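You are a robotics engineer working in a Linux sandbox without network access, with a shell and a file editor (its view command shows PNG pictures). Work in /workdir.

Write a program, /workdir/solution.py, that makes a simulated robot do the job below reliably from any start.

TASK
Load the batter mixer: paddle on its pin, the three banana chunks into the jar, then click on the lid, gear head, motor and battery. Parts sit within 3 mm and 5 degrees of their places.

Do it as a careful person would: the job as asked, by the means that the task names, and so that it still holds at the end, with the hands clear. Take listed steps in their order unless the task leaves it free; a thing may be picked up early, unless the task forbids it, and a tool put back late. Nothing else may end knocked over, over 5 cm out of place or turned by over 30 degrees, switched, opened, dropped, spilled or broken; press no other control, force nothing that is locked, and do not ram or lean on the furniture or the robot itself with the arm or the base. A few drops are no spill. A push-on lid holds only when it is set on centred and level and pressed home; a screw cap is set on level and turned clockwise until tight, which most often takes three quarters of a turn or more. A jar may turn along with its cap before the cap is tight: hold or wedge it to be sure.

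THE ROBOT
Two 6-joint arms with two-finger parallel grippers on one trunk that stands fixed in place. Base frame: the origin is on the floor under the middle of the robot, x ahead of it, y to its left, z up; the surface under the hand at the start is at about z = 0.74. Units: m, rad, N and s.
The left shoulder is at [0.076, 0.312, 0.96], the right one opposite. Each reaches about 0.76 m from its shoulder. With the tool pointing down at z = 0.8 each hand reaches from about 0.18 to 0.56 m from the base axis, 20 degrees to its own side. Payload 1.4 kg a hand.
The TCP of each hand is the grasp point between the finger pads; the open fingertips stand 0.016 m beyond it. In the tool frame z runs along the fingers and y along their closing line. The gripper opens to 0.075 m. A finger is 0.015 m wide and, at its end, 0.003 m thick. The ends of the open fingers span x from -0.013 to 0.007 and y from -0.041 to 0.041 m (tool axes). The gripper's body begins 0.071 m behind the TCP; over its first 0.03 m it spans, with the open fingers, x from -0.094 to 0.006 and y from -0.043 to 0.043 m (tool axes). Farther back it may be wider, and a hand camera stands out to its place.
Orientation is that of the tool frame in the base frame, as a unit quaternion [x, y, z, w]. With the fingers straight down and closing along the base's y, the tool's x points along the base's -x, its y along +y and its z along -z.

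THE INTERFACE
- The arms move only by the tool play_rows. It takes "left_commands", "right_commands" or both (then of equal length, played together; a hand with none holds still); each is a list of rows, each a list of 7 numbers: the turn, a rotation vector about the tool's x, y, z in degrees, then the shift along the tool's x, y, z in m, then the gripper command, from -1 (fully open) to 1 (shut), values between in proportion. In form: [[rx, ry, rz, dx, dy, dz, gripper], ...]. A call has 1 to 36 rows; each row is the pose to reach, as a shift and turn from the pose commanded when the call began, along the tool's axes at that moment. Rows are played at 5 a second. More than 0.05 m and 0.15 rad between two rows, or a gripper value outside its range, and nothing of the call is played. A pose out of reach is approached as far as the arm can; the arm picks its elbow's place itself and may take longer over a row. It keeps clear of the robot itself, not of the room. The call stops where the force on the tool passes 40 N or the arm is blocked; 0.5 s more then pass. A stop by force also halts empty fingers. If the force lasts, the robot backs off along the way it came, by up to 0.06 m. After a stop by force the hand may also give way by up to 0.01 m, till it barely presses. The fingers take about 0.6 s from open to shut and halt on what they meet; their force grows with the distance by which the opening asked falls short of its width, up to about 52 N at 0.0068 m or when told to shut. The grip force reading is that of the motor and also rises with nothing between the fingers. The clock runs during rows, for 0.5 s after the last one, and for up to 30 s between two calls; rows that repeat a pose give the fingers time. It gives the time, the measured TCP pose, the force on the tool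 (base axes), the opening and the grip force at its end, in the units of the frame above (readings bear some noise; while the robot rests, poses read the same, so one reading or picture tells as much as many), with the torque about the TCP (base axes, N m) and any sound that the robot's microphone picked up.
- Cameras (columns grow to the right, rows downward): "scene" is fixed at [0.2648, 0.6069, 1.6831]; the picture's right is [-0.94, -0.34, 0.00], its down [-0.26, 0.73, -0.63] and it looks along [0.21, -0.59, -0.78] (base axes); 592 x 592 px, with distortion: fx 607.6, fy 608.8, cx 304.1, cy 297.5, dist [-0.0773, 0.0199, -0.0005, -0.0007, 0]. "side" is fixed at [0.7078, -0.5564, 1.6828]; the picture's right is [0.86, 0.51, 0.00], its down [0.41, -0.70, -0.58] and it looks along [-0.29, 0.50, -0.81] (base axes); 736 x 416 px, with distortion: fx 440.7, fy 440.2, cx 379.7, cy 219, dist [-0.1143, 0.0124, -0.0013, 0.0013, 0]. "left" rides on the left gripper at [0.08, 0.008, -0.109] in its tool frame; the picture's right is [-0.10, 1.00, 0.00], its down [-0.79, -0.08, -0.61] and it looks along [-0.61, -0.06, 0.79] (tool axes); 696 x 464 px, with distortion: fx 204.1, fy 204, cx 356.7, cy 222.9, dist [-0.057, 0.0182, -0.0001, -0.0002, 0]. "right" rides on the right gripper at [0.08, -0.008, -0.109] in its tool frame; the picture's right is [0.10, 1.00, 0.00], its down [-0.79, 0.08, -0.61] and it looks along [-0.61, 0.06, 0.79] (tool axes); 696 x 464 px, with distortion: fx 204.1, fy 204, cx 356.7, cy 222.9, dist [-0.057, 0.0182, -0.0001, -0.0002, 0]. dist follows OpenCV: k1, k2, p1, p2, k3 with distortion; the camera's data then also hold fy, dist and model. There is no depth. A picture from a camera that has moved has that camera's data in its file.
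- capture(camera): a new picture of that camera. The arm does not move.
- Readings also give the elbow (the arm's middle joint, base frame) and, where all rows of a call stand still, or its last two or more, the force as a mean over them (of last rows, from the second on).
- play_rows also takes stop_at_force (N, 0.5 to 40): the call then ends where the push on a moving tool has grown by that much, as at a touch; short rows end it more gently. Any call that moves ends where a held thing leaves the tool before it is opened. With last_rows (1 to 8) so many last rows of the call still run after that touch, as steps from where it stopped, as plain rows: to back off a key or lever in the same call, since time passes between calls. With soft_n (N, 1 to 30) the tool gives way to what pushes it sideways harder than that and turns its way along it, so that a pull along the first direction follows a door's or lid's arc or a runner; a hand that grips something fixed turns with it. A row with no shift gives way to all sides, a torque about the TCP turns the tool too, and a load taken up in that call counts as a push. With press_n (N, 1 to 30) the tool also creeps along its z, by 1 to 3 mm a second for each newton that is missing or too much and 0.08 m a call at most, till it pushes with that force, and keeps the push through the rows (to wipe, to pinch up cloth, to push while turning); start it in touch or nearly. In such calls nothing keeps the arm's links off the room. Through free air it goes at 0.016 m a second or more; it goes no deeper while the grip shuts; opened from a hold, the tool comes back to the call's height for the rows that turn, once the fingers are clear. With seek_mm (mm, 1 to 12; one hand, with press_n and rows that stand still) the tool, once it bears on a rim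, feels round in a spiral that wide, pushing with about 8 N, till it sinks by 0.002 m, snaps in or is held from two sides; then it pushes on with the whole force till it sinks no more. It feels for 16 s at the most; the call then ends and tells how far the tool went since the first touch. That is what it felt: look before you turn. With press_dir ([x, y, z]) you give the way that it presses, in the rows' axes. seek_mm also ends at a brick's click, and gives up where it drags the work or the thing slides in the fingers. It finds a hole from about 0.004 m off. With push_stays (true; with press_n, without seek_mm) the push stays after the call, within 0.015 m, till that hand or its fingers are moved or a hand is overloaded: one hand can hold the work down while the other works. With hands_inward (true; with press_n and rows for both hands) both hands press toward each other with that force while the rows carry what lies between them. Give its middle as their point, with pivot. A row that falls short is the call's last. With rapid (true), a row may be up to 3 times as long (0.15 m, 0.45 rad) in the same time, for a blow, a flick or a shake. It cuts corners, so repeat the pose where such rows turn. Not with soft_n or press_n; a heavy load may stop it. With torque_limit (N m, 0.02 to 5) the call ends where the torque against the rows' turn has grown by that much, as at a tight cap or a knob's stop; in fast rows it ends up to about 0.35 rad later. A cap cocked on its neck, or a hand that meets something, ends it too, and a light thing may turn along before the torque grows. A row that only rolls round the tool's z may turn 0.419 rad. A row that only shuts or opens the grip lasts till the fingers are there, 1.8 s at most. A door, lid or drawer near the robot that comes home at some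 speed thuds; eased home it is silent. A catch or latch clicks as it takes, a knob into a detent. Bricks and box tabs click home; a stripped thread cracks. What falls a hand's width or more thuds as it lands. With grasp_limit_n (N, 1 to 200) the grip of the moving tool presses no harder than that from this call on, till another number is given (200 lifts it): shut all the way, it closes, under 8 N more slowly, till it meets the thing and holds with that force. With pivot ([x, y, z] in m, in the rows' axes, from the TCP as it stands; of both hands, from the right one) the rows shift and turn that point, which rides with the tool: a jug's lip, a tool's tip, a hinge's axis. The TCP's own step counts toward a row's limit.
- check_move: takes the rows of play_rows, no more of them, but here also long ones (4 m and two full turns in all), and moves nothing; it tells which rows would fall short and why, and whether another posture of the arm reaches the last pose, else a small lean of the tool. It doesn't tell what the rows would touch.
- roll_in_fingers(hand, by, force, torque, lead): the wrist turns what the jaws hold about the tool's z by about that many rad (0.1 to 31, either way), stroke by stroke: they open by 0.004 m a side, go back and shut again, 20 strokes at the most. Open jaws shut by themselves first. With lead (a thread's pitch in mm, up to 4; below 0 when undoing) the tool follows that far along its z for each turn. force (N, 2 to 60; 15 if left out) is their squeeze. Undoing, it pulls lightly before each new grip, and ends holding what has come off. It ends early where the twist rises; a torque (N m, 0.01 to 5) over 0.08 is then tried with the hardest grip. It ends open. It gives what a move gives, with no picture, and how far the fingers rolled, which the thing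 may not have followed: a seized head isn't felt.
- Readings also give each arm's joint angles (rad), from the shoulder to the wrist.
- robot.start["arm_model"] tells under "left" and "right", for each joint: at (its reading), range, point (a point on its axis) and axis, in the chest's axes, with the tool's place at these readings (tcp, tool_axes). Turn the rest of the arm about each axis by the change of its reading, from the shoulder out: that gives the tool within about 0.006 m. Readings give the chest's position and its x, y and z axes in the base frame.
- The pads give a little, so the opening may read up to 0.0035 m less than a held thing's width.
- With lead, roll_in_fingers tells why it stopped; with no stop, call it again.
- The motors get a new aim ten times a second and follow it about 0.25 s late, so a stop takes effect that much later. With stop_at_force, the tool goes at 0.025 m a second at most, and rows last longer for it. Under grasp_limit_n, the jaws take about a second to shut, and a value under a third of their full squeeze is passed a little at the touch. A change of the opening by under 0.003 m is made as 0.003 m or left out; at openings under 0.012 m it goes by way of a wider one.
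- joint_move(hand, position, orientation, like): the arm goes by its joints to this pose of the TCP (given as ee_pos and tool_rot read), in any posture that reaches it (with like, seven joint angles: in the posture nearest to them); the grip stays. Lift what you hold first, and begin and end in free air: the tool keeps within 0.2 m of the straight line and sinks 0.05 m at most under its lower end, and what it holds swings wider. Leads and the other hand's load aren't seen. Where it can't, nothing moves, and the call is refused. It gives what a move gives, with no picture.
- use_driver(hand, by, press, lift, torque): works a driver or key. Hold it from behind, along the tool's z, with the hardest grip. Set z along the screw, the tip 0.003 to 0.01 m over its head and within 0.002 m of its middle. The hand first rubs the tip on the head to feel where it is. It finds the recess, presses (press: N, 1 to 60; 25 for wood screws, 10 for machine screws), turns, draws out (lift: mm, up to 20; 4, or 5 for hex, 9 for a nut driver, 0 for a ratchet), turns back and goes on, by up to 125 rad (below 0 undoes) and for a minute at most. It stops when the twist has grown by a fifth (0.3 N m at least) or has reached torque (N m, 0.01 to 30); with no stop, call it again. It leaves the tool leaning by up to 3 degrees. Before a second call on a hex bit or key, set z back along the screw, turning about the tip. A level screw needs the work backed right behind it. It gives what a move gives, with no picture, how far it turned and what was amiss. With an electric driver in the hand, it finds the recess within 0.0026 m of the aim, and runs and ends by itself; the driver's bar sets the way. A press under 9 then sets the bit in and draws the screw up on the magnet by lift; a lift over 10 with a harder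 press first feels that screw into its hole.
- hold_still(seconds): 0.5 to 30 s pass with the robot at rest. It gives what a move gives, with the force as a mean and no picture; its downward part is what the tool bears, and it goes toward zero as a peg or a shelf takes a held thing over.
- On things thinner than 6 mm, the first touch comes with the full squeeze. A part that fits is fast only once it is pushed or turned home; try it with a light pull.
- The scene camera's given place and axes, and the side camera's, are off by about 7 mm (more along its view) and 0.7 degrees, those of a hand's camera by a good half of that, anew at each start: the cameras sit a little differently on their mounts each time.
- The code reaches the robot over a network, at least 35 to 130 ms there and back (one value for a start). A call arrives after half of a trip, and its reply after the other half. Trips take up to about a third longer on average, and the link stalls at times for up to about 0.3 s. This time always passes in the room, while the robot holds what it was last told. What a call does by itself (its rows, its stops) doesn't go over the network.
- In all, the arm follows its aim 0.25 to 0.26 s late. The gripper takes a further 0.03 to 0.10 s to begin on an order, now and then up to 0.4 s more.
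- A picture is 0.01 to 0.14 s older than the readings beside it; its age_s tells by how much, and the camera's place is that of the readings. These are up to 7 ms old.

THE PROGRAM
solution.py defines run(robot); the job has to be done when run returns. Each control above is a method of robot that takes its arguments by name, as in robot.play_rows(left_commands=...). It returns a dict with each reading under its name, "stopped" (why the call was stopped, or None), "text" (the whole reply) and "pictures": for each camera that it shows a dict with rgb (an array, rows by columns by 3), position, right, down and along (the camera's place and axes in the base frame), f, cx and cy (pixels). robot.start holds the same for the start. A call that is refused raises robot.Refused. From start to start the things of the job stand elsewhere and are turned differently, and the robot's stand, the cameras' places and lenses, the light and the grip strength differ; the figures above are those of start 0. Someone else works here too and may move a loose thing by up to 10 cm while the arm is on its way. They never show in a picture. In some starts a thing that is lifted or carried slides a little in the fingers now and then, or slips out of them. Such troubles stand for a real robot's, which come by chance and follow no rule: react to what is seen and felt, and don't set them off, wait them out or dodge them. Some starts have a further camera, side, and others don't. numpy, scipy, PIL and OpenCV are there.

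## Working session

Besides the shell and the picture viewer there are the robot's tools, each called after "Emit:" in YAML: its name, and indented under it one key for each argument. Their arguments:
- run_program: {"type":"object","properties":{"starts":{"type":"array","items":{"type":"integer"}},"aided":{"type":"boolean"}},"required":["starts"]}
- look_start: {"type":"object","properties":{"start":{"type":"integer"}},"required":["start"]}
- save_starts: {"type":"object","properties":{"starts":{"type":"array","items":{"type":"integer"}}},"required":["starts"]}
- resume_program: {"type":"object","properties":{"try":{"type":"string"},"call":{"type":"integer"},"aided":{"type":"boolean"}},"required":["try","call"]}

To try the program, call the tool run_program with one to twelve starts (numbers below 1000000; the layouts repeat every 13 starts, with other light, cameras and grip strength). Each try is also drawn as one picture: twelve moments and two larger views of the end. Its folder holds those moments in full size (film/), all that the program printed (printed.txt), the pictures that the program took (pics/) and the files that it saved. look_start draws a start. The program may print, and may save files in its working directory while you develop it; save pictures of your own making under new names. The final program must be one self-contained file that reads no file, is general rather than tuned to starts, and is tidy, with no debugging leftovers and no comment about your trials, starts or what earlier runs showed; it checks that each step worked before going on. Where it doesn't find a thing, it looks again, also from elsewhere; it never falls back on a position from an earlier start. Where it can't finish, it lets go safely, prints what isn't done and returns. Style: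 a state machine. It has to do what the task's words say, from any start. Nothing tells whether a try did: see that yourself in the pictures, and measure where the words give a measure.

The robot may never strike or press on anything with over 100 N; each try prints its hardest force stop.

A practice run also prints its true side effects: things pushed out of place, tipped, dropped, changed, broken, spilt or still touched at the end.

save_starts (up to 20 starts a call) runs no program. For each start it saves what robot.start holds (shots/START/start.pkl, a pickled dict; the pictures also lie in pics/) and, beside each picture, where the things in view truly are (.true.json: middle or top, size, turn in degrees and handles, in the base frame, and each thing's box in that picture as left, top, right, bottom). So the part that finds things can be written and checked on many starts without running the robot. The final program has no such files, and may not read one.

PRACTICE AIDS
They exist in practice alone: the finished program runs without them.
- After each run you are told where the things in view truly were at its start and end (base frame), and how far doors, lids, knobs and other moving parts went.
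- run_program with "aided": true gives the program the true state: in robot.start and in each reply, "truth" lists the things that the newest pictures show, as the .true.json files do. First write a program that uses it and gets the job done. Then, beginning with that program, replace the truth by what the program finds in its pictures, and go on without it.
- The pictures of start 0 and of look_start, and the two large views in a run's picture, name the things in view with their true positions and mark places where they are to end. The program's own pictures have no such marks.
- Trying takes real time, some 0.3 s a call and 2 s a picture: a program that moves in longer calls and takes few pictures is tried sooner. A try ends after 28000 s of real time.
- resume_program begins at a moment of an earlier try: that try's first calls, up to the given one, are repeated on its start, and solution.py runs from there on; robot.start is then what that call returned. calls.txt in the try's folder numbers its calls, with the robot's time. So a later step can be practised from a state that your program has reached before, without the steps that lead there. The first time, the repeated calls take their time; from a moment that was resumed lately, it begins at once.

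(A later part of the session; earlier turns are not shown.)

```bash
cd /workdir; cat src/p3_vision.py
```

```text
# ---------------------------------------------------------------- pictures

WOOD_HUE = np.array([0.15, 0.3])
ALONG = np.arange(-0.8, 0.8, 2 * MM)
LEAFLET_FACE = np.linspace((0.17, 0, 0.01), (0.207, 0, 0.08), 15)
BOARD_MIDDLE = np.mgrid[0.43:0.62:0.01, -0.35:0.35:0.01, BOARD_TOP:1].reshape(3, -1).T


def middle_between(left_steps, right_steps, half_width, near, span):
    """The place along the board, near some other, that has a step in colour at a distance to either side."""
    places = np.arange(near - span, near + span, MM)
    scores = np.interp(places + half_width, ALONG, left_steps) * np.interp(places - half_width, ALONG, right_steps)
    return places[np.argmax(scores)]


def square(span, stride):
    """Offsets on a square grid."""
    count = int(span / stride)
    return np.mgrid[-count:count + 1, -count:count + 1].reshape(2, -1).T * stride


class Picture:
    """One camera picture, prepared for finding edges and paints in it."""

    def __init__(self, data, frame):
        self.frame = frame
        self.focal = np.array([data["f"], data.get("fy", data["f"])])
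        self.centre = np.array([data["cx"], data["cy"]])
        self.lens = np.array(data.get("dist", np.zeros(5)), float)
        rgb = np.asarray(data["rgb"], np.float32)[..., :3]
        self.size = np.array(rgb.shape[1::-1])
        self.light = cv2.GaussianBlur((rgb / 255) ** 2.2, (0, 0), 0.5)
        self.smooth = cv2.GaussianBlur(rgb, (0, 0), 0.7)
        frame.cast = frame.cast or self.colour_cast()
        self.paints = self.find_paints()
        gx, gy = [cv2.Sobel(self.smooth, -1, *axes) / 8 for axes in ((1, 0), (0, 1))]
        xx, xy, yy = [cv2.GaussianBlur((a * b).sum(axis=2), (0, 0), 1.0) for a, b in ((gx, gx), (gx, gy), (gy, gy))]
        self.grain = np.dstack([xx - yy, 2 * xy]) / (xx + yy + 25)[..., None]

    def colour_cast(self):
        """How far red is off against green, and green against blue, judged by the wood of the board."""
        pixels = self.project(apply(inverse(self.frame.pose()), BOARD_MIDDLE))
        hues = -np.diff(np.log(self.sample(self.smooth, pixels[None, self.contains(pixels)])[0] + 6))
        return tuple((np.median(hues, axis=0) - WOOD_HUE) * [1, 0.5])

    def find_paints(self):
        """For each paint a measure that is about 0 on the wood in view and 1 or more on that paint."""
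        red, green, blue = np.log(cv2.GaussianBlur(self.smooth, (0, 0), 0.6) + 6).transpose(2, 0, 1)
        a, b = red - green - self.frame.cast[0], green - blue - self.frame.cast[1]
        wood = (a > 0.06) & (a < 0.34) & (b > 0.16) & (green > 4.1)
        if wood.sum() < 2000:
            wood = green > 0
        bright = green - np.percentile(green[wood], 70)
        ruddy, tint = a - 0.3 * np.clip(b, 0, 1), a + b + 0.45 * bright
        ruddy, tint = ruddy - np.median(ruddy[wood]), tint - np.median(tint[wood])
        maps = np.ones(a.shape + (7,), np.float32)
        maps[..., TEAL] = np.minimum((0.08 - a) / 0.22, (b + 0.1) / 0.08)
        maps[..., ORANGE] = np.minimum(ruddy / 0.09, (bright + 1.6) / 0.4)
        maps[..., DARK] = (-0.3 - bright) / 0.55
        maps[..., WHITE] = np.min([-tint / 0.18, (a + 0.22) / 0.12, (bright + 1.1) / 0.4], axis=0)
        maps[..., BANANA] = np.min([-ruddy / 0.05, (a + 0.14) / 0.1, (b - 0.04) / 0.1, (bright + 1.2) / 0.4], axis=0)
        maps[..., BLUE] = np.minimum((0.16 - b) / 0.16, (bright + 1.3) / 0.4)
        return np.clip(maps, -0.5, 1.8)

    def project(self, points):
        """Pixels of points given in the camera's frame; what lies behind or far aside goes off the picture."""
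        depth = np.maximum(points[..., 2], 0.01)
        x, y = np.clip(points[..., 0] / depth, -3, 3), np.clip(points[..., 1] / depth, -3, 3)
        k1, k2, p1, p2, k3 = self.lens
        r2 = x * x + y * y
        bent = np.minimum(r2, 1.6 * np.sum((self.size / 2 / self.focal) ** 2))
        gain = 1 + bent * (k1 + bent * (k2 + bent * k3))
        pixels = np.stack([x * gain + 2 * p1 * x * y + p2 * (r2 + 2 * x * x),
                           y * gain + p1 * (r2 + 2 * y * y) + 2 * p2 * x * y], axis=-1) * self.focal + self.centre
        return np.where(points[..., 2:] > 0.02, pixels, -1000.0)

    def contains(self, pixels, margin=3):
        return ((pixels > margin) & (pixels < self.size - 1 - margin)).all(axis=-1)

    @staticmethod
    def sample(image, pixels, way=cv2.INTER_LINEAR):
        return cv2.remap(image, pixels.astype(np.float32), None, way, borderMode=cv2.BORDER_REPLICATE)

    def paint_at(self, pixels, paints):
        index = np.clip(np.round(pixels).astype(int), 0, self.size - 1)
        return self.paints[index[..., 1], index[..., 0], paints]

    def colours_along(self, board, strip):
        """The colours on a strip of points as it is drawn along the board and beyond its ends."""
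        points = apply(inverse(self.frame.pose()) @ board, strip + ALONG[:, None, None] * [0, 1, 0])
        return np.log(self.sample(self.smooth, self.project(points)) + 6)

    def steps_across(self, board):
        """How sharply the colour changes across the width of the board, at each place along it and beyond."""
        colours = self.colours_along(board, np.linspace((-0.11, 0, 0), (0.11, 0, 0), 45))
        steps = np.linalg.norm(np.median(colours[:-4] - colours[4:], axis=1), axis=1)
        return gaussian_filter1d(maximum_filter1d(np.tanh(np.pad(steps, 2) / 0.15), 7), 3)

    def paint_fit(self, pixels, normals, paints):
        """Near 1 where the right paint lies just inside an edge and ends there."""
        inside, outside = self.paint_at(pixels - 2 * normals, paints), self.paint_at(pixels + 2 * normals, paints)
        fit = np.clip(0.5 + 1.5 * (inside - outside), 0, 1) * np.clip(0.45 + inside, 0.1, 1)
        return np.where(paints == ANY, 0.8, fit)

    def match(self, places, normals, paints):
        """For each row of places that an outline's points may have, how well the picture agrees."""
        facing = np.column_stack([normals[:, 0] ** 2 - normals[:, 1] ** 2, 2 * normals[:, 0] * normals[:, 1]])
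        edge = np.maximum((self.sample(self.grain, places) * facing).sum(axis=2), -0.2)
        return (edge * (0.1 + self.paint_fit(places, normals, paints)) * self.contains(places)).mean(axis=1)

    def best_shift(self, trace, reach, passed_over):
        """The shift in pixels that best lays a traced outline on the picture, once some better ones are passed over."""
        pick = trace.few(120)

        def best_of(shifts):
            scores = self.match(trace.pixels[pick] + shifts[:, None], trace.normals[pick], trace.paints[pick])
            return shifts[np.argmax(scores * (1 - 0.15 * ((shifts / max(reach, 4)) ** 2).sum(axis=1)))]

        shifts = square(reach + 2 * passed_over, max(1.5, reach / 20))
        for _ in range(passed_over):
            shifts = shifts[np.linalg.norm(shifts - best_of(shifts), axis=1) > 3.5]
        return best_of(best_of(shifts) + square(2 - passed_over, 1))

    def find_edges(self, trace, reach):
        """For each traced point, how far out along its normal the edge lies, and how sure that is."""
        offsets = np.arange(-np.ceil(reach) - 2, np.ceil(reach) + 2.1, 0.5)
        normals = trace.normals[:, None]
        places = trace.pixels[:, None] + offsets[:, None] * normals
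        along = normals[..., ::-1] * [1, -1]
        light = sum(self.sample(self.light, places + k * along, cv2.INTER_CUBIC) for k in (-1, 0, 1))
        smooth = sum(self.sample(self.smooth, places + k * along) for k in (-1, 1)) / 2
        slope = np.linalg.norm(light[:, 4:-2] - light[:, 2:-4], axis=2)
        before, peak, after = slope[:, :-2], slope[:, 1:-1], slope[:, 2:]
        contrast = np.linalg.norm(smooth[:, 6:-2] - smooth[:, 2:-6], axis=2)
        offsets, places = offsets[4:-4], places[:, 4:-4]
        paint = 0.1 + self.paint_fit(places, normals, trace.paints[:, None])
        merit = ((peak >= before) & (peak > after)) * np.sqrt(np.clip(contrast - 4, 0, 60)) * paint
        chosen = np.arange(len(merit)), np.argmax(merit * np.exp(-0.5 * (offsets / reach / 0.8) ** 2), axis=1)
        refined = 0.25 * (before - after)[chosen] / np.minimum((before - 2 * peak + after)[chosen], -1e-9)
        sure = (merit[chosen] > 0) * np.clip((contrast[chosen] - 5) / 12, 0, 1) * np.minimum(1.25 * paint[chosen], 1)
        return offsets[chosen[1]] + np.clip(refined, -0.25, 0.25), sure


class Trace:
    """Where a shape's edges should show in a picture, and how a shift or turn of the shape moves them."""

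    def __init__(self, picture, shape, T, screens=(), spacing=2.5):
        camera = picture.frame.pose()
        eye, to_camera = camera[:3, 3], inverse(camera)
        self.scale = picture.focal[0] / max(np.linalg.norm(T[:3, 3] - eye), 0.1)
        own_eye = apply(inverse(T), eye)
        outline = shape.outline(own_eye, spacing / self.scale)
        keep = np.flatnonzero(~shape.hides(outline.points, own_eye))
        whole = max(len(keep), 1)
        points = apply(T, outline.points)
        keep = keep[picture.contains(picture.project(apply(to_camera, points[keep])), 5)]
        for screen, place in screens:
            keep = keep[~screen.hides(apply(place, points[keep]), apply(place, eye))]
        points = self.points = points[keep]
        self.share, self.paints = len(keep) / whole, outline.paints[keep]
        self.pixels = picture.project(apply(to_camera, points))
        nudged = [picture.project(apply(to_camera, points + 1e-5 * axis)) for axis in np.eye(3)]
        motion = np.stack(nudged - self.pixels, axis=2) / 1e-5
        tangents = np.einsum("nij,nj->ni", motion, outline.tangents[keep] @ T[:3, :3].T)
        inwards = np.einsum("nij,nj->ni", motion, outline.inwards[keep] @ T[:3, :3].T)
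        normals = unit(tangents)[:, ::-1] * [1, -1]
        self.normals = np.where(((normals * inwards).sum(axis=1) > 0)[:, None], -normals, normals)
        pull = np.einsum("ni,nij->nj", self.normals, motion)
        self.rows = np.hstack([pull, np.cross(points - T[:3, 3], pull)])

    def few(self, count):
        return np.linspace(0, len(self.pixels) - 1, min(len(self.pixels), count)).astype(int)

    def usable(self):
        return len(self.pixels) >= (16 if self.share > 0.25 else 70)


# ---------------------------------------------------------------- what is where

SIGHT = 0.52
TRACKED, GLIMPSED, PLAIN_SIGHT = 0.3, 0.35, 0.68


class Frame:
    """A pose relative to a parent frame; its six errors are a block of the world's state."""

    def __init__(self, parent, local):
        self.parent, self.local = parent, local

    def pose(self):
        return self.local if self.parent is None else self.parent.pose() @ self.local

    def lineage(self):
        return [self] + (self.parent.lineage() if self.parent else [])

    def effect(self, point):
        """Shift of a point and turn, in base axes, for each of the six errors."""
        T = self.pose()
        effect = np.kron(np.eye(2), T[:3, :3])
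        effect[:3, 3:] = np.cross(T[:3, :3].T, point - T[:3, 3]).T
        return effect

    def correct(self, start, errors):
        self.local = start @ pose(turn(errors[3:]), errors[:3])


class ToolFrame(Frame):
    """The true pose of a tool: the joints as read, plus an unknown offset on each."""

    def __init__(self, side, joints):
        super().__init__(None, np.zeros(6))
        self.side, self.joints = side, joints

    def true_joints(self):
        return self.joints + self.local

    def pose(self):
        return forward(self.side, self.true_joints())

    def effect(self, point):
        return jacobian(self.side, self.true_joints(), point)

    def correct(self, start, errors):
        self.local = start + errors


class Camera(Frame):
    """A hand's camera, with the colour cast that its first picture shows."""

    cast = None


class Thing(Frame):
    def __init__(self, kind, local, shape=None):
        super().__init__(None, local)
        self.kind, self.shape, self.best_fit = kind, shape or kind.shape, 0

    def middle(self):
        return apply(self.pose(), UP * self.shape.height / 2)


class Estimate:
    """A Kalman filter over the poses of the tools, cameras and things, fed with edges."""

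    def __init__(self):
        self.frames, self.covariance = [], np.zeros((0, 0))

    def block(self, frame):
        first = 6 * self.frames.index(frame)
        return slice(first, first + 6)

    def add(self, frame):
        self.frames.append(frame)
        self.covariance = np.pad(self.covariance, (0, 6))
        return frame

    def remove(self, frame):
        for axis in (0, 1):
            self.covariance = np.delete(self.covariance, self.block(frame), axis)
        self.frames.remove(frame)

    def save(self):
        return list(self.frames), [frame.local for frame in self.frames], self.covariance.copy()

    def restore(self, saved):
        self.frames, self.covariance = list(saved[0]), saved[2].copy()
        for frame, local in zip(self.frames, saved[1]):
            frame.local = local

    def widen(self, frame, spread):
        self.covariance[self.block(frame), self.block(frame)] += np.diag(np.square(spread))

    def loosen(self, frame, shift, tilt, about=None, axes=np.eye(3)):
        """Add doubt about a frame: shifts along and turns round the given axes, about a point."""
        about = frame.pose()[:3, 3] if about is None else about
        spread = np.concatenate([np.broadcast_to(shift, 3), np.broadcast_to(tilt, 3)])
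        root = np.linalg.solve(frame.effect(about), np.kron(np.eye(2), axes) * spread)
        self.covariance[self.block(frame), self.block(frame)] += root @ root.T

    def sensitivity(self, frame, other, point):
        """How the state's errors move a frame relative to another (None: the base)."""
        matrix = np.zeros((6, len(self.covariance)))
        for sign, end in ((1, frame), (-1, other)):
            for link in end.lineage() if end else []:
                matrix[:, self.block(link)] += sign * link.effect(point)
        return matrix

    def attach(self, frame, parent):
        """Let a frame ride on another parent from now on."""
        T = frame.pose()
        change = np.eye(len(self.covariance))
        change[self.block(frame)] = np.linalg.solve(frame.effect(T[:3, 3]), self.sensitivity(frame, parent, T[:3, 3]))
        self.covariance = change @ self.covariance @ change.T
        frame.parent, frame.local = parent, T if parent is None else inverse(parent.pose()) @ T

    def fit(self, picture, frame, shape, screens=(), enough=0.5, passed_over=0):
        """Fit a shape to a picture. Returns the share of its edges found, or None if it is not in view.

        The state takes the fit up only if that share is enough. Where a thing is only being followed,
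        its white faces may show against white.
        """
        saved, errors = self.save(), np.zeros(len(self.covariance))
        floor = np.diag(np.square([0.08 * MM] * 3 + [0.2 * DEG] * 3))
        quality = 0
        for reach in (None, 6, 4, 3, 2, 1.5, 1.5):
< truncated lines 308-311 >
...estore(saved)
                return None if reach is None else 0
            if enough <= TRACKED:
                trace.paints[trace.paints == WHITE] = ANY
            link = self.sensitivity(frame, picture.frame, T[:3, 3])
            prior, done = link @ self.covariance @ link.T, link @ errors
            doubt = np.sqrt(np.einsum("ni,ij,nj->n", trace.rows, prior, trace.rows).max())
            if reach is None:
                offsets = trace.normals @ picture.best_shift(trace, np.clip(3 * doubt, 3, 60), passed_over)
                sure, tolerance = np.full(len(offsets), min(1, 5 / len(offsets))), 1000
            else:
                reach = min(reach, 1.5 + 3 * doubt)
                offsets, sure = picture.find_edges(trace, reach)
                tolerance = 0.45 * reach
            rows = np.column_stack([trace.rows, trace.paints != ANY])
            misfit = offsets
            for _ in range(4):
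                weights = sure / (1 + (misfit / tolerance) ** 2) ** 2 / (0.25 * max(reach or 4, 2)) ** 2
                normal, drive = rows.T @ (rows * weights[:, None]), rows.T @ (weights * offsets)
                bias = normal[6, :6] / (normal[6, 6] + 0.2 ** -2)
                damping = np.linalg.inv(np.eye(6) + (normal[:6, :6] - np.outer(bias, normal[6, :6])) @ floor)
                weight = damping @ (normal[:6, :6] - np.outer(bias, normal[6, :6]))
                gain = np.linalg.inv(np.eye(6) + weight @ prior)
                pull = gain @ (damping @ (drive[:6] - bias * drive[6]) + weight @ done)
                misfit = offsets - trace.rows @ (prior @ pull - done)
            spread = self.covariance @ link.T
            errors = spread @ pull
            for each, start in zip(self.frames, saved[1]):
                each.correct(start, errors[self.block(each)])
            quality = np.mean(sure * np.exp(-0.5 * (misfit / 0.7) ** 2))
        surprise = pull @ prior @ pull
        quality /= max(1, (surprise / 25) ** 0.25)
        if quality < enough:
            self.restore(saved)
        else:
            self.covariance = self.covariance - spread @ gain @ weight @ spread.T
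            self.covariance = (self.covariance + self.covariance.T) / 2
        return quality


def within(point, radius):
    return lambda grid: np.linalg.norm(grid - point[:2], axis=-1) < radius


def resting_turns(kind, fallen):
    """Ways in which a thing may lie, as (turn, height of its patch over the surface)."""
    height, radius = kind.patch[0], kind.shape.radius
    ways = [(rz(a), height) for a in np.arange(8 if kind is PADDLE else 1) * 22.5 * DEG]
    if kind in (JAR, SAUCER):
        return ways
    if kind in (GEAR, BATTERY) or fallen:
        ways += [(rz(a) @ ry(25 * DEG), height) for a in np.arange(6) * 60 * DEG]
    if kind in (MOTOR, BATTERY) or (fallen and kind is not LID):
        ways += [(rz(a) @ ry(90 * DEG) @ rz(90 * DEG), kind.grip_radius) for a in np.arange(20) * 18 * DEG]
    if fallen and kind is not CHUNK and radius > kind.shape.height / 2:
        ways += [(rx(np.pi), kind.shape.height - height)]
    return ways


def much_alike(T, other):
    difference = abs(T - other)
    return difference[:3, :3].max() < 0.15 and difference[:3, 3].max() < 3 * MM


def propose(picture, kind, shape, screens, allowed, fallen):
    """Poses at which a kind of thing may be in a picture, the likeliest first."""
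    cell = 4 * MM
    grid = np.mgrid[0.15:0.8:cell, -0.75:0.75:cell].transpose(1, 2, 0)
    level, (_, inner, outer) = BOARD_TOP - 3 * MM, kind.patch
    radii = np.hypot(*np.mgrid[-24:25, -24:25]) * cell
    patch, round_it = (radii >= inner) & (radii <= outer), (radii > outer + 14 * MM) & (radii < outer + 30 * MM)
    kernel = patch / patch.sum() - round_it / round_it.sum()
    paint = np.clip(picture.paints[..., kind.paint], 0, 1.4)
    to_camera, eye = inverse(picture.frame.pose()), picture.frame.pose()[:3, 3]
    ways, found = resting_turns(kind, fallen), []

    def slide(T):
        score = 0
        for span, coarse in ((24 * MM + outer / 2, 2.4), (6 * MM, 1.2)):
            trace = Trace(picture, shape, T, screens, spacing=3)
            if len(trace.pixels) < 12:
                return 0, T
            pick = trace.few(70)
            shifts = np.pad(square(span, max(coarse / trace.scale, span / 18)), ((0, 0), (0, 1)))
            places = picture.project(apply(to_camera, trace.points[pick] + shifts[:, None]))
            scores = picture.match(places, trace.normals[pick], trace.paints[pick])
            T, score = shifted(T, shifts[np.argmax(scores)]), scores.max()
            if score < 0.2:
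                break
        return (score - 0.2) * np.sqrt(len(trace.pixels)), T

    for height in sorted({height for _, height in ways}):
        places = np.dstack([grid, np.full(grid.shape[:2], level + height)])
        pixels = picture.project(apply(to_camera, places))
        response = cv2.filter2D(picture.sample(paint, pixels), -1, kernel) * (picture.contains(pixels) & allowed(grid))
        peaks = (response >= cv2.dilate(response, np.ones((11, 11)))) & (response > 0.08)
        seeds = places[peaks][np.argsort(-response[peaks])]
        for screen, place in screens:
            seeds = seeds[~screen.hides(apply(place, seeds + UP * 0.01), apply(place, eye))]
        turns = [R for R, each in ways if each == height]
        for seed in seeds[:4 if kind.paint in (TEAL, ORANGE) else 12]:
            tried = [slide(pose(R, seed - R[:, 2] * kind.patch[0])) for R in turns]
            found += sorted(tried, key=lambda each: -each[0])[:4]
    found.sort(key=lambda each: -each[0])
    poses = [T for score, T in found if score > 0 and allowed(apply(T, UP * kind.patch[0])[:2])]
    return [T for i, T in enumerate(poses) if not any(much_alike(T, other) for other in poses[:i])]


class Scene(Estimate):
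    """The two tools with their cameras, the board, and the things found so far.

    The table and the leaflet that stands behind the board are given by their middles' places along the board.
    """

    def __init__(self, joints):
        super().__init__()
        self.tools = {side: self.add(ToolFrame(side, joints[side])) for side in SIDES}
        self.cameras = {side: self.add(Camera(self.tools[side], camera_mount(side))) for side in SIDES}
        self.widths = dict.fromkeys(SIDES, OPENING)
        self.board, self.table, self.leaflet, self.mixer = None, 0, 0, JAR.shape
        for side in SIDES:
            self.widen(self.tools[side], np.array([1, 1.2, 1.2, 1.8, 1.5, 1.8]) * DEG)
            self.loosen(self.cameras[side], 2.5 * MM, 0.45 * DEG)

    def things(self, kind=None):
        return [frame for frame in self.frames if isinstance(frame, Thing) and kind in (None, frame.kind)]

    def one(self, kind):
        return next(iter(self.things(kind)), None)

    def shape_of(self, kind):
        return self.mixer if kind is JAR else kind.shape

    def join(self, part):
        """Make a fitted part a piece of the jar's shape; of the paddle only the shaft, as it is free to turn."""
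        self.remove(part)
        shape = part.shape.first if part.kind is PADDLE else part.shape
        self.mixer = self.one(JAR).shape = Joined(self.mixer, shape, pose(p=UP * part.kind.seat))

    def move(self, side, joints, width):
        """Take up new joint readings; play in the gears and sag make the offsets less certain."""
        tool = self.tools[side]
        travel = abs(joints - tool.joints)
        self.widen(tool, np.minimum(0.5 * travel, 0.15 * DEG) + np.sqrt(travel.max()) * 0.4 * DEG)
        tool.joints, self.widths[side] = joints, width

    def arm_blocks(self, side):
        return arm_blocks(side, self.tools[side].true_joints(), self.widths[side])

    def screens(self, picture, but=None):
        """All that may stand between a camera and a thing."""
        screens = [(thing.shape, thing.pose()) for thing in self.things()
                   if thing is not but and thing.kind is not SAUCER]
        if self.board is not None:
            screens.append((LEAFLET, self.board @ pose(p=(0, self.leaflet, 0))))
        for side in SIDES:
            screens += self.arm_blocks(side)[:6 if picture.frame is self.cameras[side] else None]
        return [(shape, inverse(T)) for shape, T in screens]

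    def align_camera(self, picture, side):
        return self.fit(picture, self.tools[side], finger_edges(self.widths[side]), enough=0.6)

    def refit(self, picture, thing, enough=None):
        """Fit a known thing to a picture. Returns how well it shows: 0 if not well enough, None if out of view."""
        enough, screens, saved = enough or thing.kind.enough, self.screens(picture, thing), self.save()
        quality = self.fit(picture, thing, thing.shape, screens, enough)
        if quality is not None and quality < 0.7:
            first = self.save()
            self.restore(saved)
            second = self.fit(picture, thing, thing.shape, screens, enough, passed_over=1)
            if second > quality + 0.06:
                quality = second
            else:
                self.restore(first)
        thing.best_fit = max(thing.best_fit, quality or 0)
        return quality and quality * (quality >= enough)

    def over_board(self, point):
        """How far a point lies inside the board's outline; below zero outside."""
        return 1 if self.board is None else (BOARD_SIZE - abs(apply(inverse(self.board), point)[:2])).min()

    def over_table(self, places):
        """How far places, given by x and y, lie inside the table's side edges; below zero outside."""
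        board = np.eye(4) if self.board is None else self.board
        return TABLE_HALF_WIDTH - abs((places - board[:2, 3]) @ board[:2, 1] - self.table)

    def set_down(self, kind, T):
        """Add a thing near a pose, resting on the surface there."""
        thing = self.add(Thing(kind, T, self.shape_of(kind)))
        inside, slope = self.over_board(thing.middle()), angle_between(T[:3, 2], UP)
        leans = 10 * DEG < slope < 70 * DEG
        level = BOARD_TOP if inside > 0 else TABLE_TOP
        level += 5 * MM * (kind is CHUNK and inside > 0)
        doubt = 7 * MM if leans or abs(inside) < 20 * MM else 3 * MM if kind is CHUNK else 0.7 * MM
        thing.local = lifted(T, level - apply(T, kind.shape.skin)[:, 2].min())
        tilt = 12 * DEG if leans else 0.5 * DEG if slope < 10 * DEG and kind is not CHUNK else 1.5 * DEG
        self.loosen(thing, [15 * MM, 15 * MM, doubt], [tilt, tilt, 12 * DEG], thing.middle())
        return thing

    def find(self, pictures, kind, allowed, fallen=False, guesses=()):
        """Search pictures for one more thing of a kind, and add the likeliest."""
        others = [thing for thing in self.things() if thing.parent is None and thing.kind not in (SAUCER, PEG)]
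        saved, fits, shape = self.save(), [], self.shape_of(kind)
        for picture in pictures:
            screens, eye = self.screens(picture), picture.frame.pose()[:2, 3]
            screens += [(JAR_FILLING, inverse(jar.pose())) for jar in self.things(JAR) if kind is CHUNK]

            def vacant(grid):
                free = allowed(grid) & (np.linalg.norm(grid - eye, axis=-1) < SIGHT) & (self.over_table(grid) > 0)
                for other in others:
                    size = min(other.shape.radius, other.kind.patch[2] + 5 * MM)
                    free = free & (np.linalg.norm(grid - other.middle()[:2], axis=-1) > size + 0.5 * kind.patch[2])
                return free

            places = [*guesses, *propose(picture, kind, shape, screens, vacant, fallen)[:8]]
            places += [T @ pose(rx(np.pi), UP * 2 * kind.patch[0]) for T in places[:3] if abs(T[2, 2]) < 0.2]
            for rank, T in enumerate(places):
                thing = self.set_down(kind, T)
                thing.best_fit = self.fit(picture, thing, shape, screens, kind.enough) or 0
                if thing.best_fit >= kind.enough and (rank < len(guesses) or allowed(thing.middle()[:2])):
                    evidence = (thing.best_fit - 0.3) * len(Trace(picture, shape, thing.pose(), screens).pixels)
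                    favour = 1.15 if rank < len(guesses) else 1.05 if T[2, 2] > 0.99 else 1
                    fits.append((evidence * favour, self.save()))
                self.restore(saved)
        if not fits:
            return None
        self.restore(max(fits, key=lambda each: each[0])[1])
        return self.frames[-1]

    def find_again(self, pictures, thing, fallen=False):
        """Look for a thing anew where it was, then round there. What is found takes its place, if anything is."""
        saved, T, middle = self.save(), thing.pose(), thing.middle()
        self.remove(thing)
        found = (self.find(pictures, thing.kind, within(middle, 30 * MM), fallen, [T])
                 or self.find(pictures, thing.kind, within(middle, 130 * MM), fallen))
        if not found:
            self.restore(saved)
        return found

    def find_board(self, pictures):
        """Find the board by its flanks, which are lighter than the table, and by its ends and those of the table."""
        flanks = np.array([(x * BOARD_SIZE[0], y, 0, x, 0, 0) for x in (1, -1) for y in np.linspace(-0.3, 0.3, 40)])
        probes = flanks[:, :3] + np.array([-6, -14, -24, 6, 14, 24])[:, None, None] * MM * flanks[:, 3:]
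        views = [(inverse(picture.frame.pose()), picture) for picture in pictures]

        def score(board):
            total = 0
            for to_camera, picture in views:
                pixels = picture.project(apply(to_camera @ board, probes))
                light = np.log(picture.sample(picture.smooth, pixels)[..., 1] + 6)
                wood = (picture.paint_at(pixels[:3], WHITE) < 0.6) & picture.contains(pixels).all(axis=0)
                total += (np.tanh((light[:3] - light[3:]) / 0.25) * wood * (light[3:] > light[:3] - 1)).sum()
            return total

        def best_near(board, span, count):
            shares = itertools.product(np.linspace(-1, 1, count), repeat=2)
            return max((board @ pose(rz(a * span), (b * span, 0, 0)) for a, b in shares), key=score)

        board = best_near(pose(p=(0.53, 0, BOARD_TOP)), 0.12, 31)
        ends = [picture.steps_across(board) for picture in pictures]
        table = middle_between(*ends, TABLE_HALF_WIDTH, 0, 0.2)
        middle = middle_between(*ends, BOARD_SIZE[1], table, TABLE_HALF_WIDTH - BOARD_SIZE[1] - 30 * MM)
        self.board, self.table = best_near(board @ pose(p=(0, middle, 0)), 0.012, 9), table - middle
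        self.find_leaflet(pictures)

    def find_leaflet(self, pictures):
        """Find the leaflet as the stretch behind the board that is least like wood in its hue."""
        hues = sum(np.median(picture.colours_along(self.board, LEAFLET_FACE) @ [-1, 0, 1], axis=1)
                   for picture in pictures)
        self.leaflet = max(ALONG[abs(ALONG) < 0.2], key=lambda y: hues[abs(ALONG - y) < LEAFLET_HALF_WIDTH - MM].mean())
```

```bash
cd /workdir/dev; cat sub.py; cat dp.py; cat mk.sh; cat debug.py | head -80
```

```text
def sub(f,a,b):
    f='/workdir/src/'+[x for x in __import__('os').listdir('/workdir/src') if x.startswith(f)][0]
    s=open(f).read();assert s.count(a)==1,(f,a,s.count(a));open(f,'w').write(s.replace(a,b))
from rp import *
cv2.setNumThreads(1)
G=np.array([(x,y) for x,y in square(46*MM,3*MM) if np.hypot(x,y)<46*MM]);Z=(34,42,50,58)
PTS=np.array([[(*g,z*MM) for g in G] for z in Z])
def cont(e):
    S,p=get(e);u=p.project(apply(inverse(p.frame.pose())@S.one(JAR).pose(),PTS));return np.log(p.sample(p.smooth,u)+6),u
out=[]
for f in sorted(glob.glob('/workdir/runs/0[34][0-9]_*/pics.pkl')):
    run=f.split('/')[3]
    if run<'034': continue
    P=pics(run);D=[i for i,e in enumerate(P) if e['state']=='drop'];last=None
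    for i in D:
        if i>=2 and i-1 in D and i-2 in D and P[i]['side']==P[i-1]['side']!=P[i-2]['side'] and P[i]['n']>P[i-1]['n']+1:
            try: a,b=cont(P[i-1]),cont(P[i])
            except Exception: continue
            out.append((run,i,1,b[0]-a[0]))
            if last and last[0]==P[i]['side'] and abs(last[1][1]-a[1]).max()<1.5: out.append((run,i,0,a[0]-last[1][0]))
            last=P[i]['side'],b
pickle.dump(out,open('/tmp/dp.pkl','wb'));print(len(out))
#!/bin/bash
# usage: mk.sh [python lines appended]
cd /workdir; cat src/p[0-9]*.py dev/debug.py > solution.py; for a in "$@"; do echo "$a" >> solution.py; done; python3 -m py_compile solution.py


# ======== debug
import pickle, time, os, sys, traceback
np.set_printoptions(precision=1, suppress=True, linewidth=170)
KINDS={k.name:k for k in (JAR,SAUCER,PADDLE,CHUNK,LID,GEAR,MOTOR,BATTERY,PEG)}
TRUE={'mixer jar':JAR,'mixing paddle':PADDLE,'banana chunk':CHUNK,'splash lid':LID,'gear head':GEAR,'motor unit':MOTOR,'battery pack':BATTERY,'banana saucer':SAUCER}
class Dbg: calls=[];n=0;pics=[];job=None;log=None;truth=[];t0=time.time();quiet=0;t=0;state=''
def depth(m): return 1+depth(m.first) if isinstance(m,Joined) else 0
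def dump_scene(S):
    return dict(frames=[(type(f).__name__,getattr(f,'side',None) or (f.kind.name if isinstance(f,Thing) else None),S.frames.index(f.parent) if f.parent in S.frames else None,f.local.copy(),getattr(f,'joints',None),{k:v for k,v in vars(f).items() if isinstance(v,(int,float,bool,tuple))}) for f in S.frames],cov=S.covariance.copy(),widths=dict(S.widths),board=S.board,table=S.table,leaflet=getattr(S,'leaflet',0),depth=depth(S.mixer))
def load_scene(d,S=None):
    S=S or Scene(PARKED);del S.frames[4:]
    for i,(tp,name,par,local,joints,more) in enumerate(d['frames']):
        if i>=4: S.frames.append(Thing(KINDS[name],local))
        S.frames[i].local=local;vars(S.frames[i]).update(more)
        if joints is not None: S.frames[i].joints=joints
    for f,e in zip(S.frames,d['frames']): f.parent=None if e[2] is None else S.frames[e[2]]
    S.mixer=JAR.shape
    for k in (PADDLE,LID,GEAR,MOTOR,BATTERY)[:d.get('depth',0)]: S.mixer=Joined(S.mixer,k.shape.first if k is PADDLE else k.shape,pose(p=UP*k.seat))
    if S.one(JAR): S.one(JAR).shape=S.mixer
    S.covariance=d['cov'].copy();S.widths=dict(d['widths']);S.board=d["board"];S.table=d.get("table",0);S.leaflet=d.get("leaflet",0);return S
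def L(*a):
    if Dbg.log: print(*a,file=Dbg.log,flush=True)
def wrap(cls,name,after):
    f=getattr(cls,name)
    def g(self,*a,**k):
        r=f(self,*a,**k);after(self,r,*a,**k);return r
    setattr(cls,name,g)
def held_note():
    j=Dbg.job
    if j and j.thing and j.jar and j.thing in j.scene.frames and j.thing.kind is not CHUNK and j.thing.parent is not None:
        o=(inverse(j.seat())@j.thing.pose())[:3,3];t=j.offset()[2]
        if np.hypot(*o[:2])<.03: return f'off {np.array2string(j.jar.pose()[:3,:3]@o*1000,precision=2)} tilt {t/DEG:.1f}'
    return ''
def close_pics(S):
    for e in Dbg.pics[-4:]: e.setdefault('after',dump_scene(S))
_call=Body.call
def call(self,control,**k):
    close_pics(self.scene) if control!='capture' else 0;Dbg.n+=1;r=_call(self,control,**k);Dbg.t=r['time'];Dbg.last=r;Dbg.calls.append(dict(n=Dbg.n,state=Dbg.state,k=k,r={a:b for a,b in r.items() if a not in('pictures','truth')},q={s:self.scene.tools[s].joints.copy() for s in SIDES},off={s:self.scene.tools[s].local.copy() for s in SIDES},before={s:self.arms[s].aim for s in SIDES},weight={s:self.arms[s].weight for s in SIDES}))
    if control=='capture': return r
    h=k.get('hand') or [s for s in SIDES if s+'_commands' in k][0] if control!='hold_still' else Dbg.job.arm.side
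    if control=='hold_still': k['hand']=h;L('   hold_still',r[h+'_grip_force'])
    extra=[l for l in r['text'].split('\n') if not l.startswith(('left_','right_','time','chest','truth','left joints','right joints'))]
    if Dbg.state in VERBOSE or extra: L(f"   #{Dbg.n} {h[0]} n{len(k.get(h+'_commands',()))} F{np.array(r[h+'_force'])} w{r[h+'_grip_width']*1000:.1f} g{r[h+'_grip_force']}",held_note(),' | '.join(extra)[:200])
    return r
Body.call=call
def picture(self,side):
    Dbg.n+=1;r=self.robot.capture(camera=side);d=r['pictures'][side];Dbg.truth=r.get('truth') or []
    Dbg.pics.append(dict(n=Dbg.n,side=side,state=Dbg.state,pic={k:v for k,v in d.items() if k!='rgb'},png=cv2.imencode('.png',np.asarray(d['rgb']))[1],before=dump_scene(self.scene),truth=Dbg.truth))
    j=Dbg.job;tn=''
    if j.thing and j.thing.kind is not CHUNK:
        a=[t for t in Dbg.truth if TRUE.get(t['name']) is j.thing.kind];b=[t for t in Dbg.truth if t['name']=='mixer jar']
        if a and b and np.linalg.norm(np.array(a[0]['centre'][:2])-b[0]['centre'][:2])<.03: tn=f"TRUE d{(np.array(a[0]['centre'])-b[0]['centre'])[:2]*1000} foot{(a[0]['foot_top_z'][0]-b[0]['foot_top_z'][0])*1000:.0f} tilt{a[0]['tilt']} jar{b[0]['centre']}"
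    L(f'  pic{len(Dbg.pics)-1} #{Dbg.n} {side}',tn);return Picture(d,self.scene.cameras[side])
Body.picture=picture
def err(t):
    c=[x for x in Dbg.truth if TRUE.get(x['name']) is t.kind]
    if not c: return ''
    x=min(c,key=lambda x:np.linalg.norm(t.middle()-x['centre']));return f"e{(t.middle()-x['centre'])*1000} tl{angle_between(t.pose()[:3,2],UP)/DEG:.0f}/{x['tilt']}"
def on_fit(self,r,picture,frame,shape,*a,**k):
    Dbg.q=r
    if isinstance(frame,Thing): frame.q=r or 0.0
wrap(Estimate,'fit',on_fit)
wrap(Scene,'refit',lambda s,r,p,t,*a,**k: r is not None and not Dbg.quiet and (t.parent or t is Dbg.job.thing or t.kind is JAR or not r) and L(f'     {t.kind.name} {"ok" if r else "FAIL"} {Dbg.q:.2f}',err(t) if t.parent is None else '',held_note() if t is Dbg.job.thing else ''))
def on_find(s,r,p,k,*a,**kw):
    L('     find',k.name,r and f'{r.q:.2f} {err(r)}')
wrap(Scene,'find',on_find)
wrap(Scene,'find_board',lambda s,r,p:L('     board',np.round(s.board[:2,3],3).tolist(),round(np.arctan2(s.board[1,0],s.board[0,0])/DEG,1),'table %.3f leaflet %.3f'%(s.table,s.leaflet),[(t['centre'],t['yaw']) for t in Dbg.truth if 'board' in t['name']]))
def on_pick(s,r,*a,**k):
    if r: G=r.grasp;L(f'     pick {r.side} c{r.cost:.1f} th{np.arctan2(-G[2,0],-G[2,2])/DEG:.0f} sk{np.arcsin(G[2,1])/DEG:.0f} h{G[2,3]*1000:.0f} staged={r.staged} q{solve_joints(r.side,s.thing.pose()@G)/DEG}')
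    else: L('     pick none')
wrap(Planner,'pick',on_pick)
_hold=Job.check_hold
def check_hold(self,*a):
    Dbg.quiet=1;b=self.thing.local;T=None
    try: res=_hold(self,*a)
    finally: Dbg.quiet=0
    t=self.thing;S=self.scene;sv=S.save();q=S.fit(a[0],t,t.shape,S.screens(a[0],t),9);S.restore(sv)
    L(f'     hold q{q:.2f} slid {np.linalg.norm((t.local@inverse(b))[:3,3])*1000:.1f}mm {angle_between(b[:3,2],t.local[:3,2])/DEG:.1f}deg w{self.arm.width*1000:.1f}',held_note());return res
```

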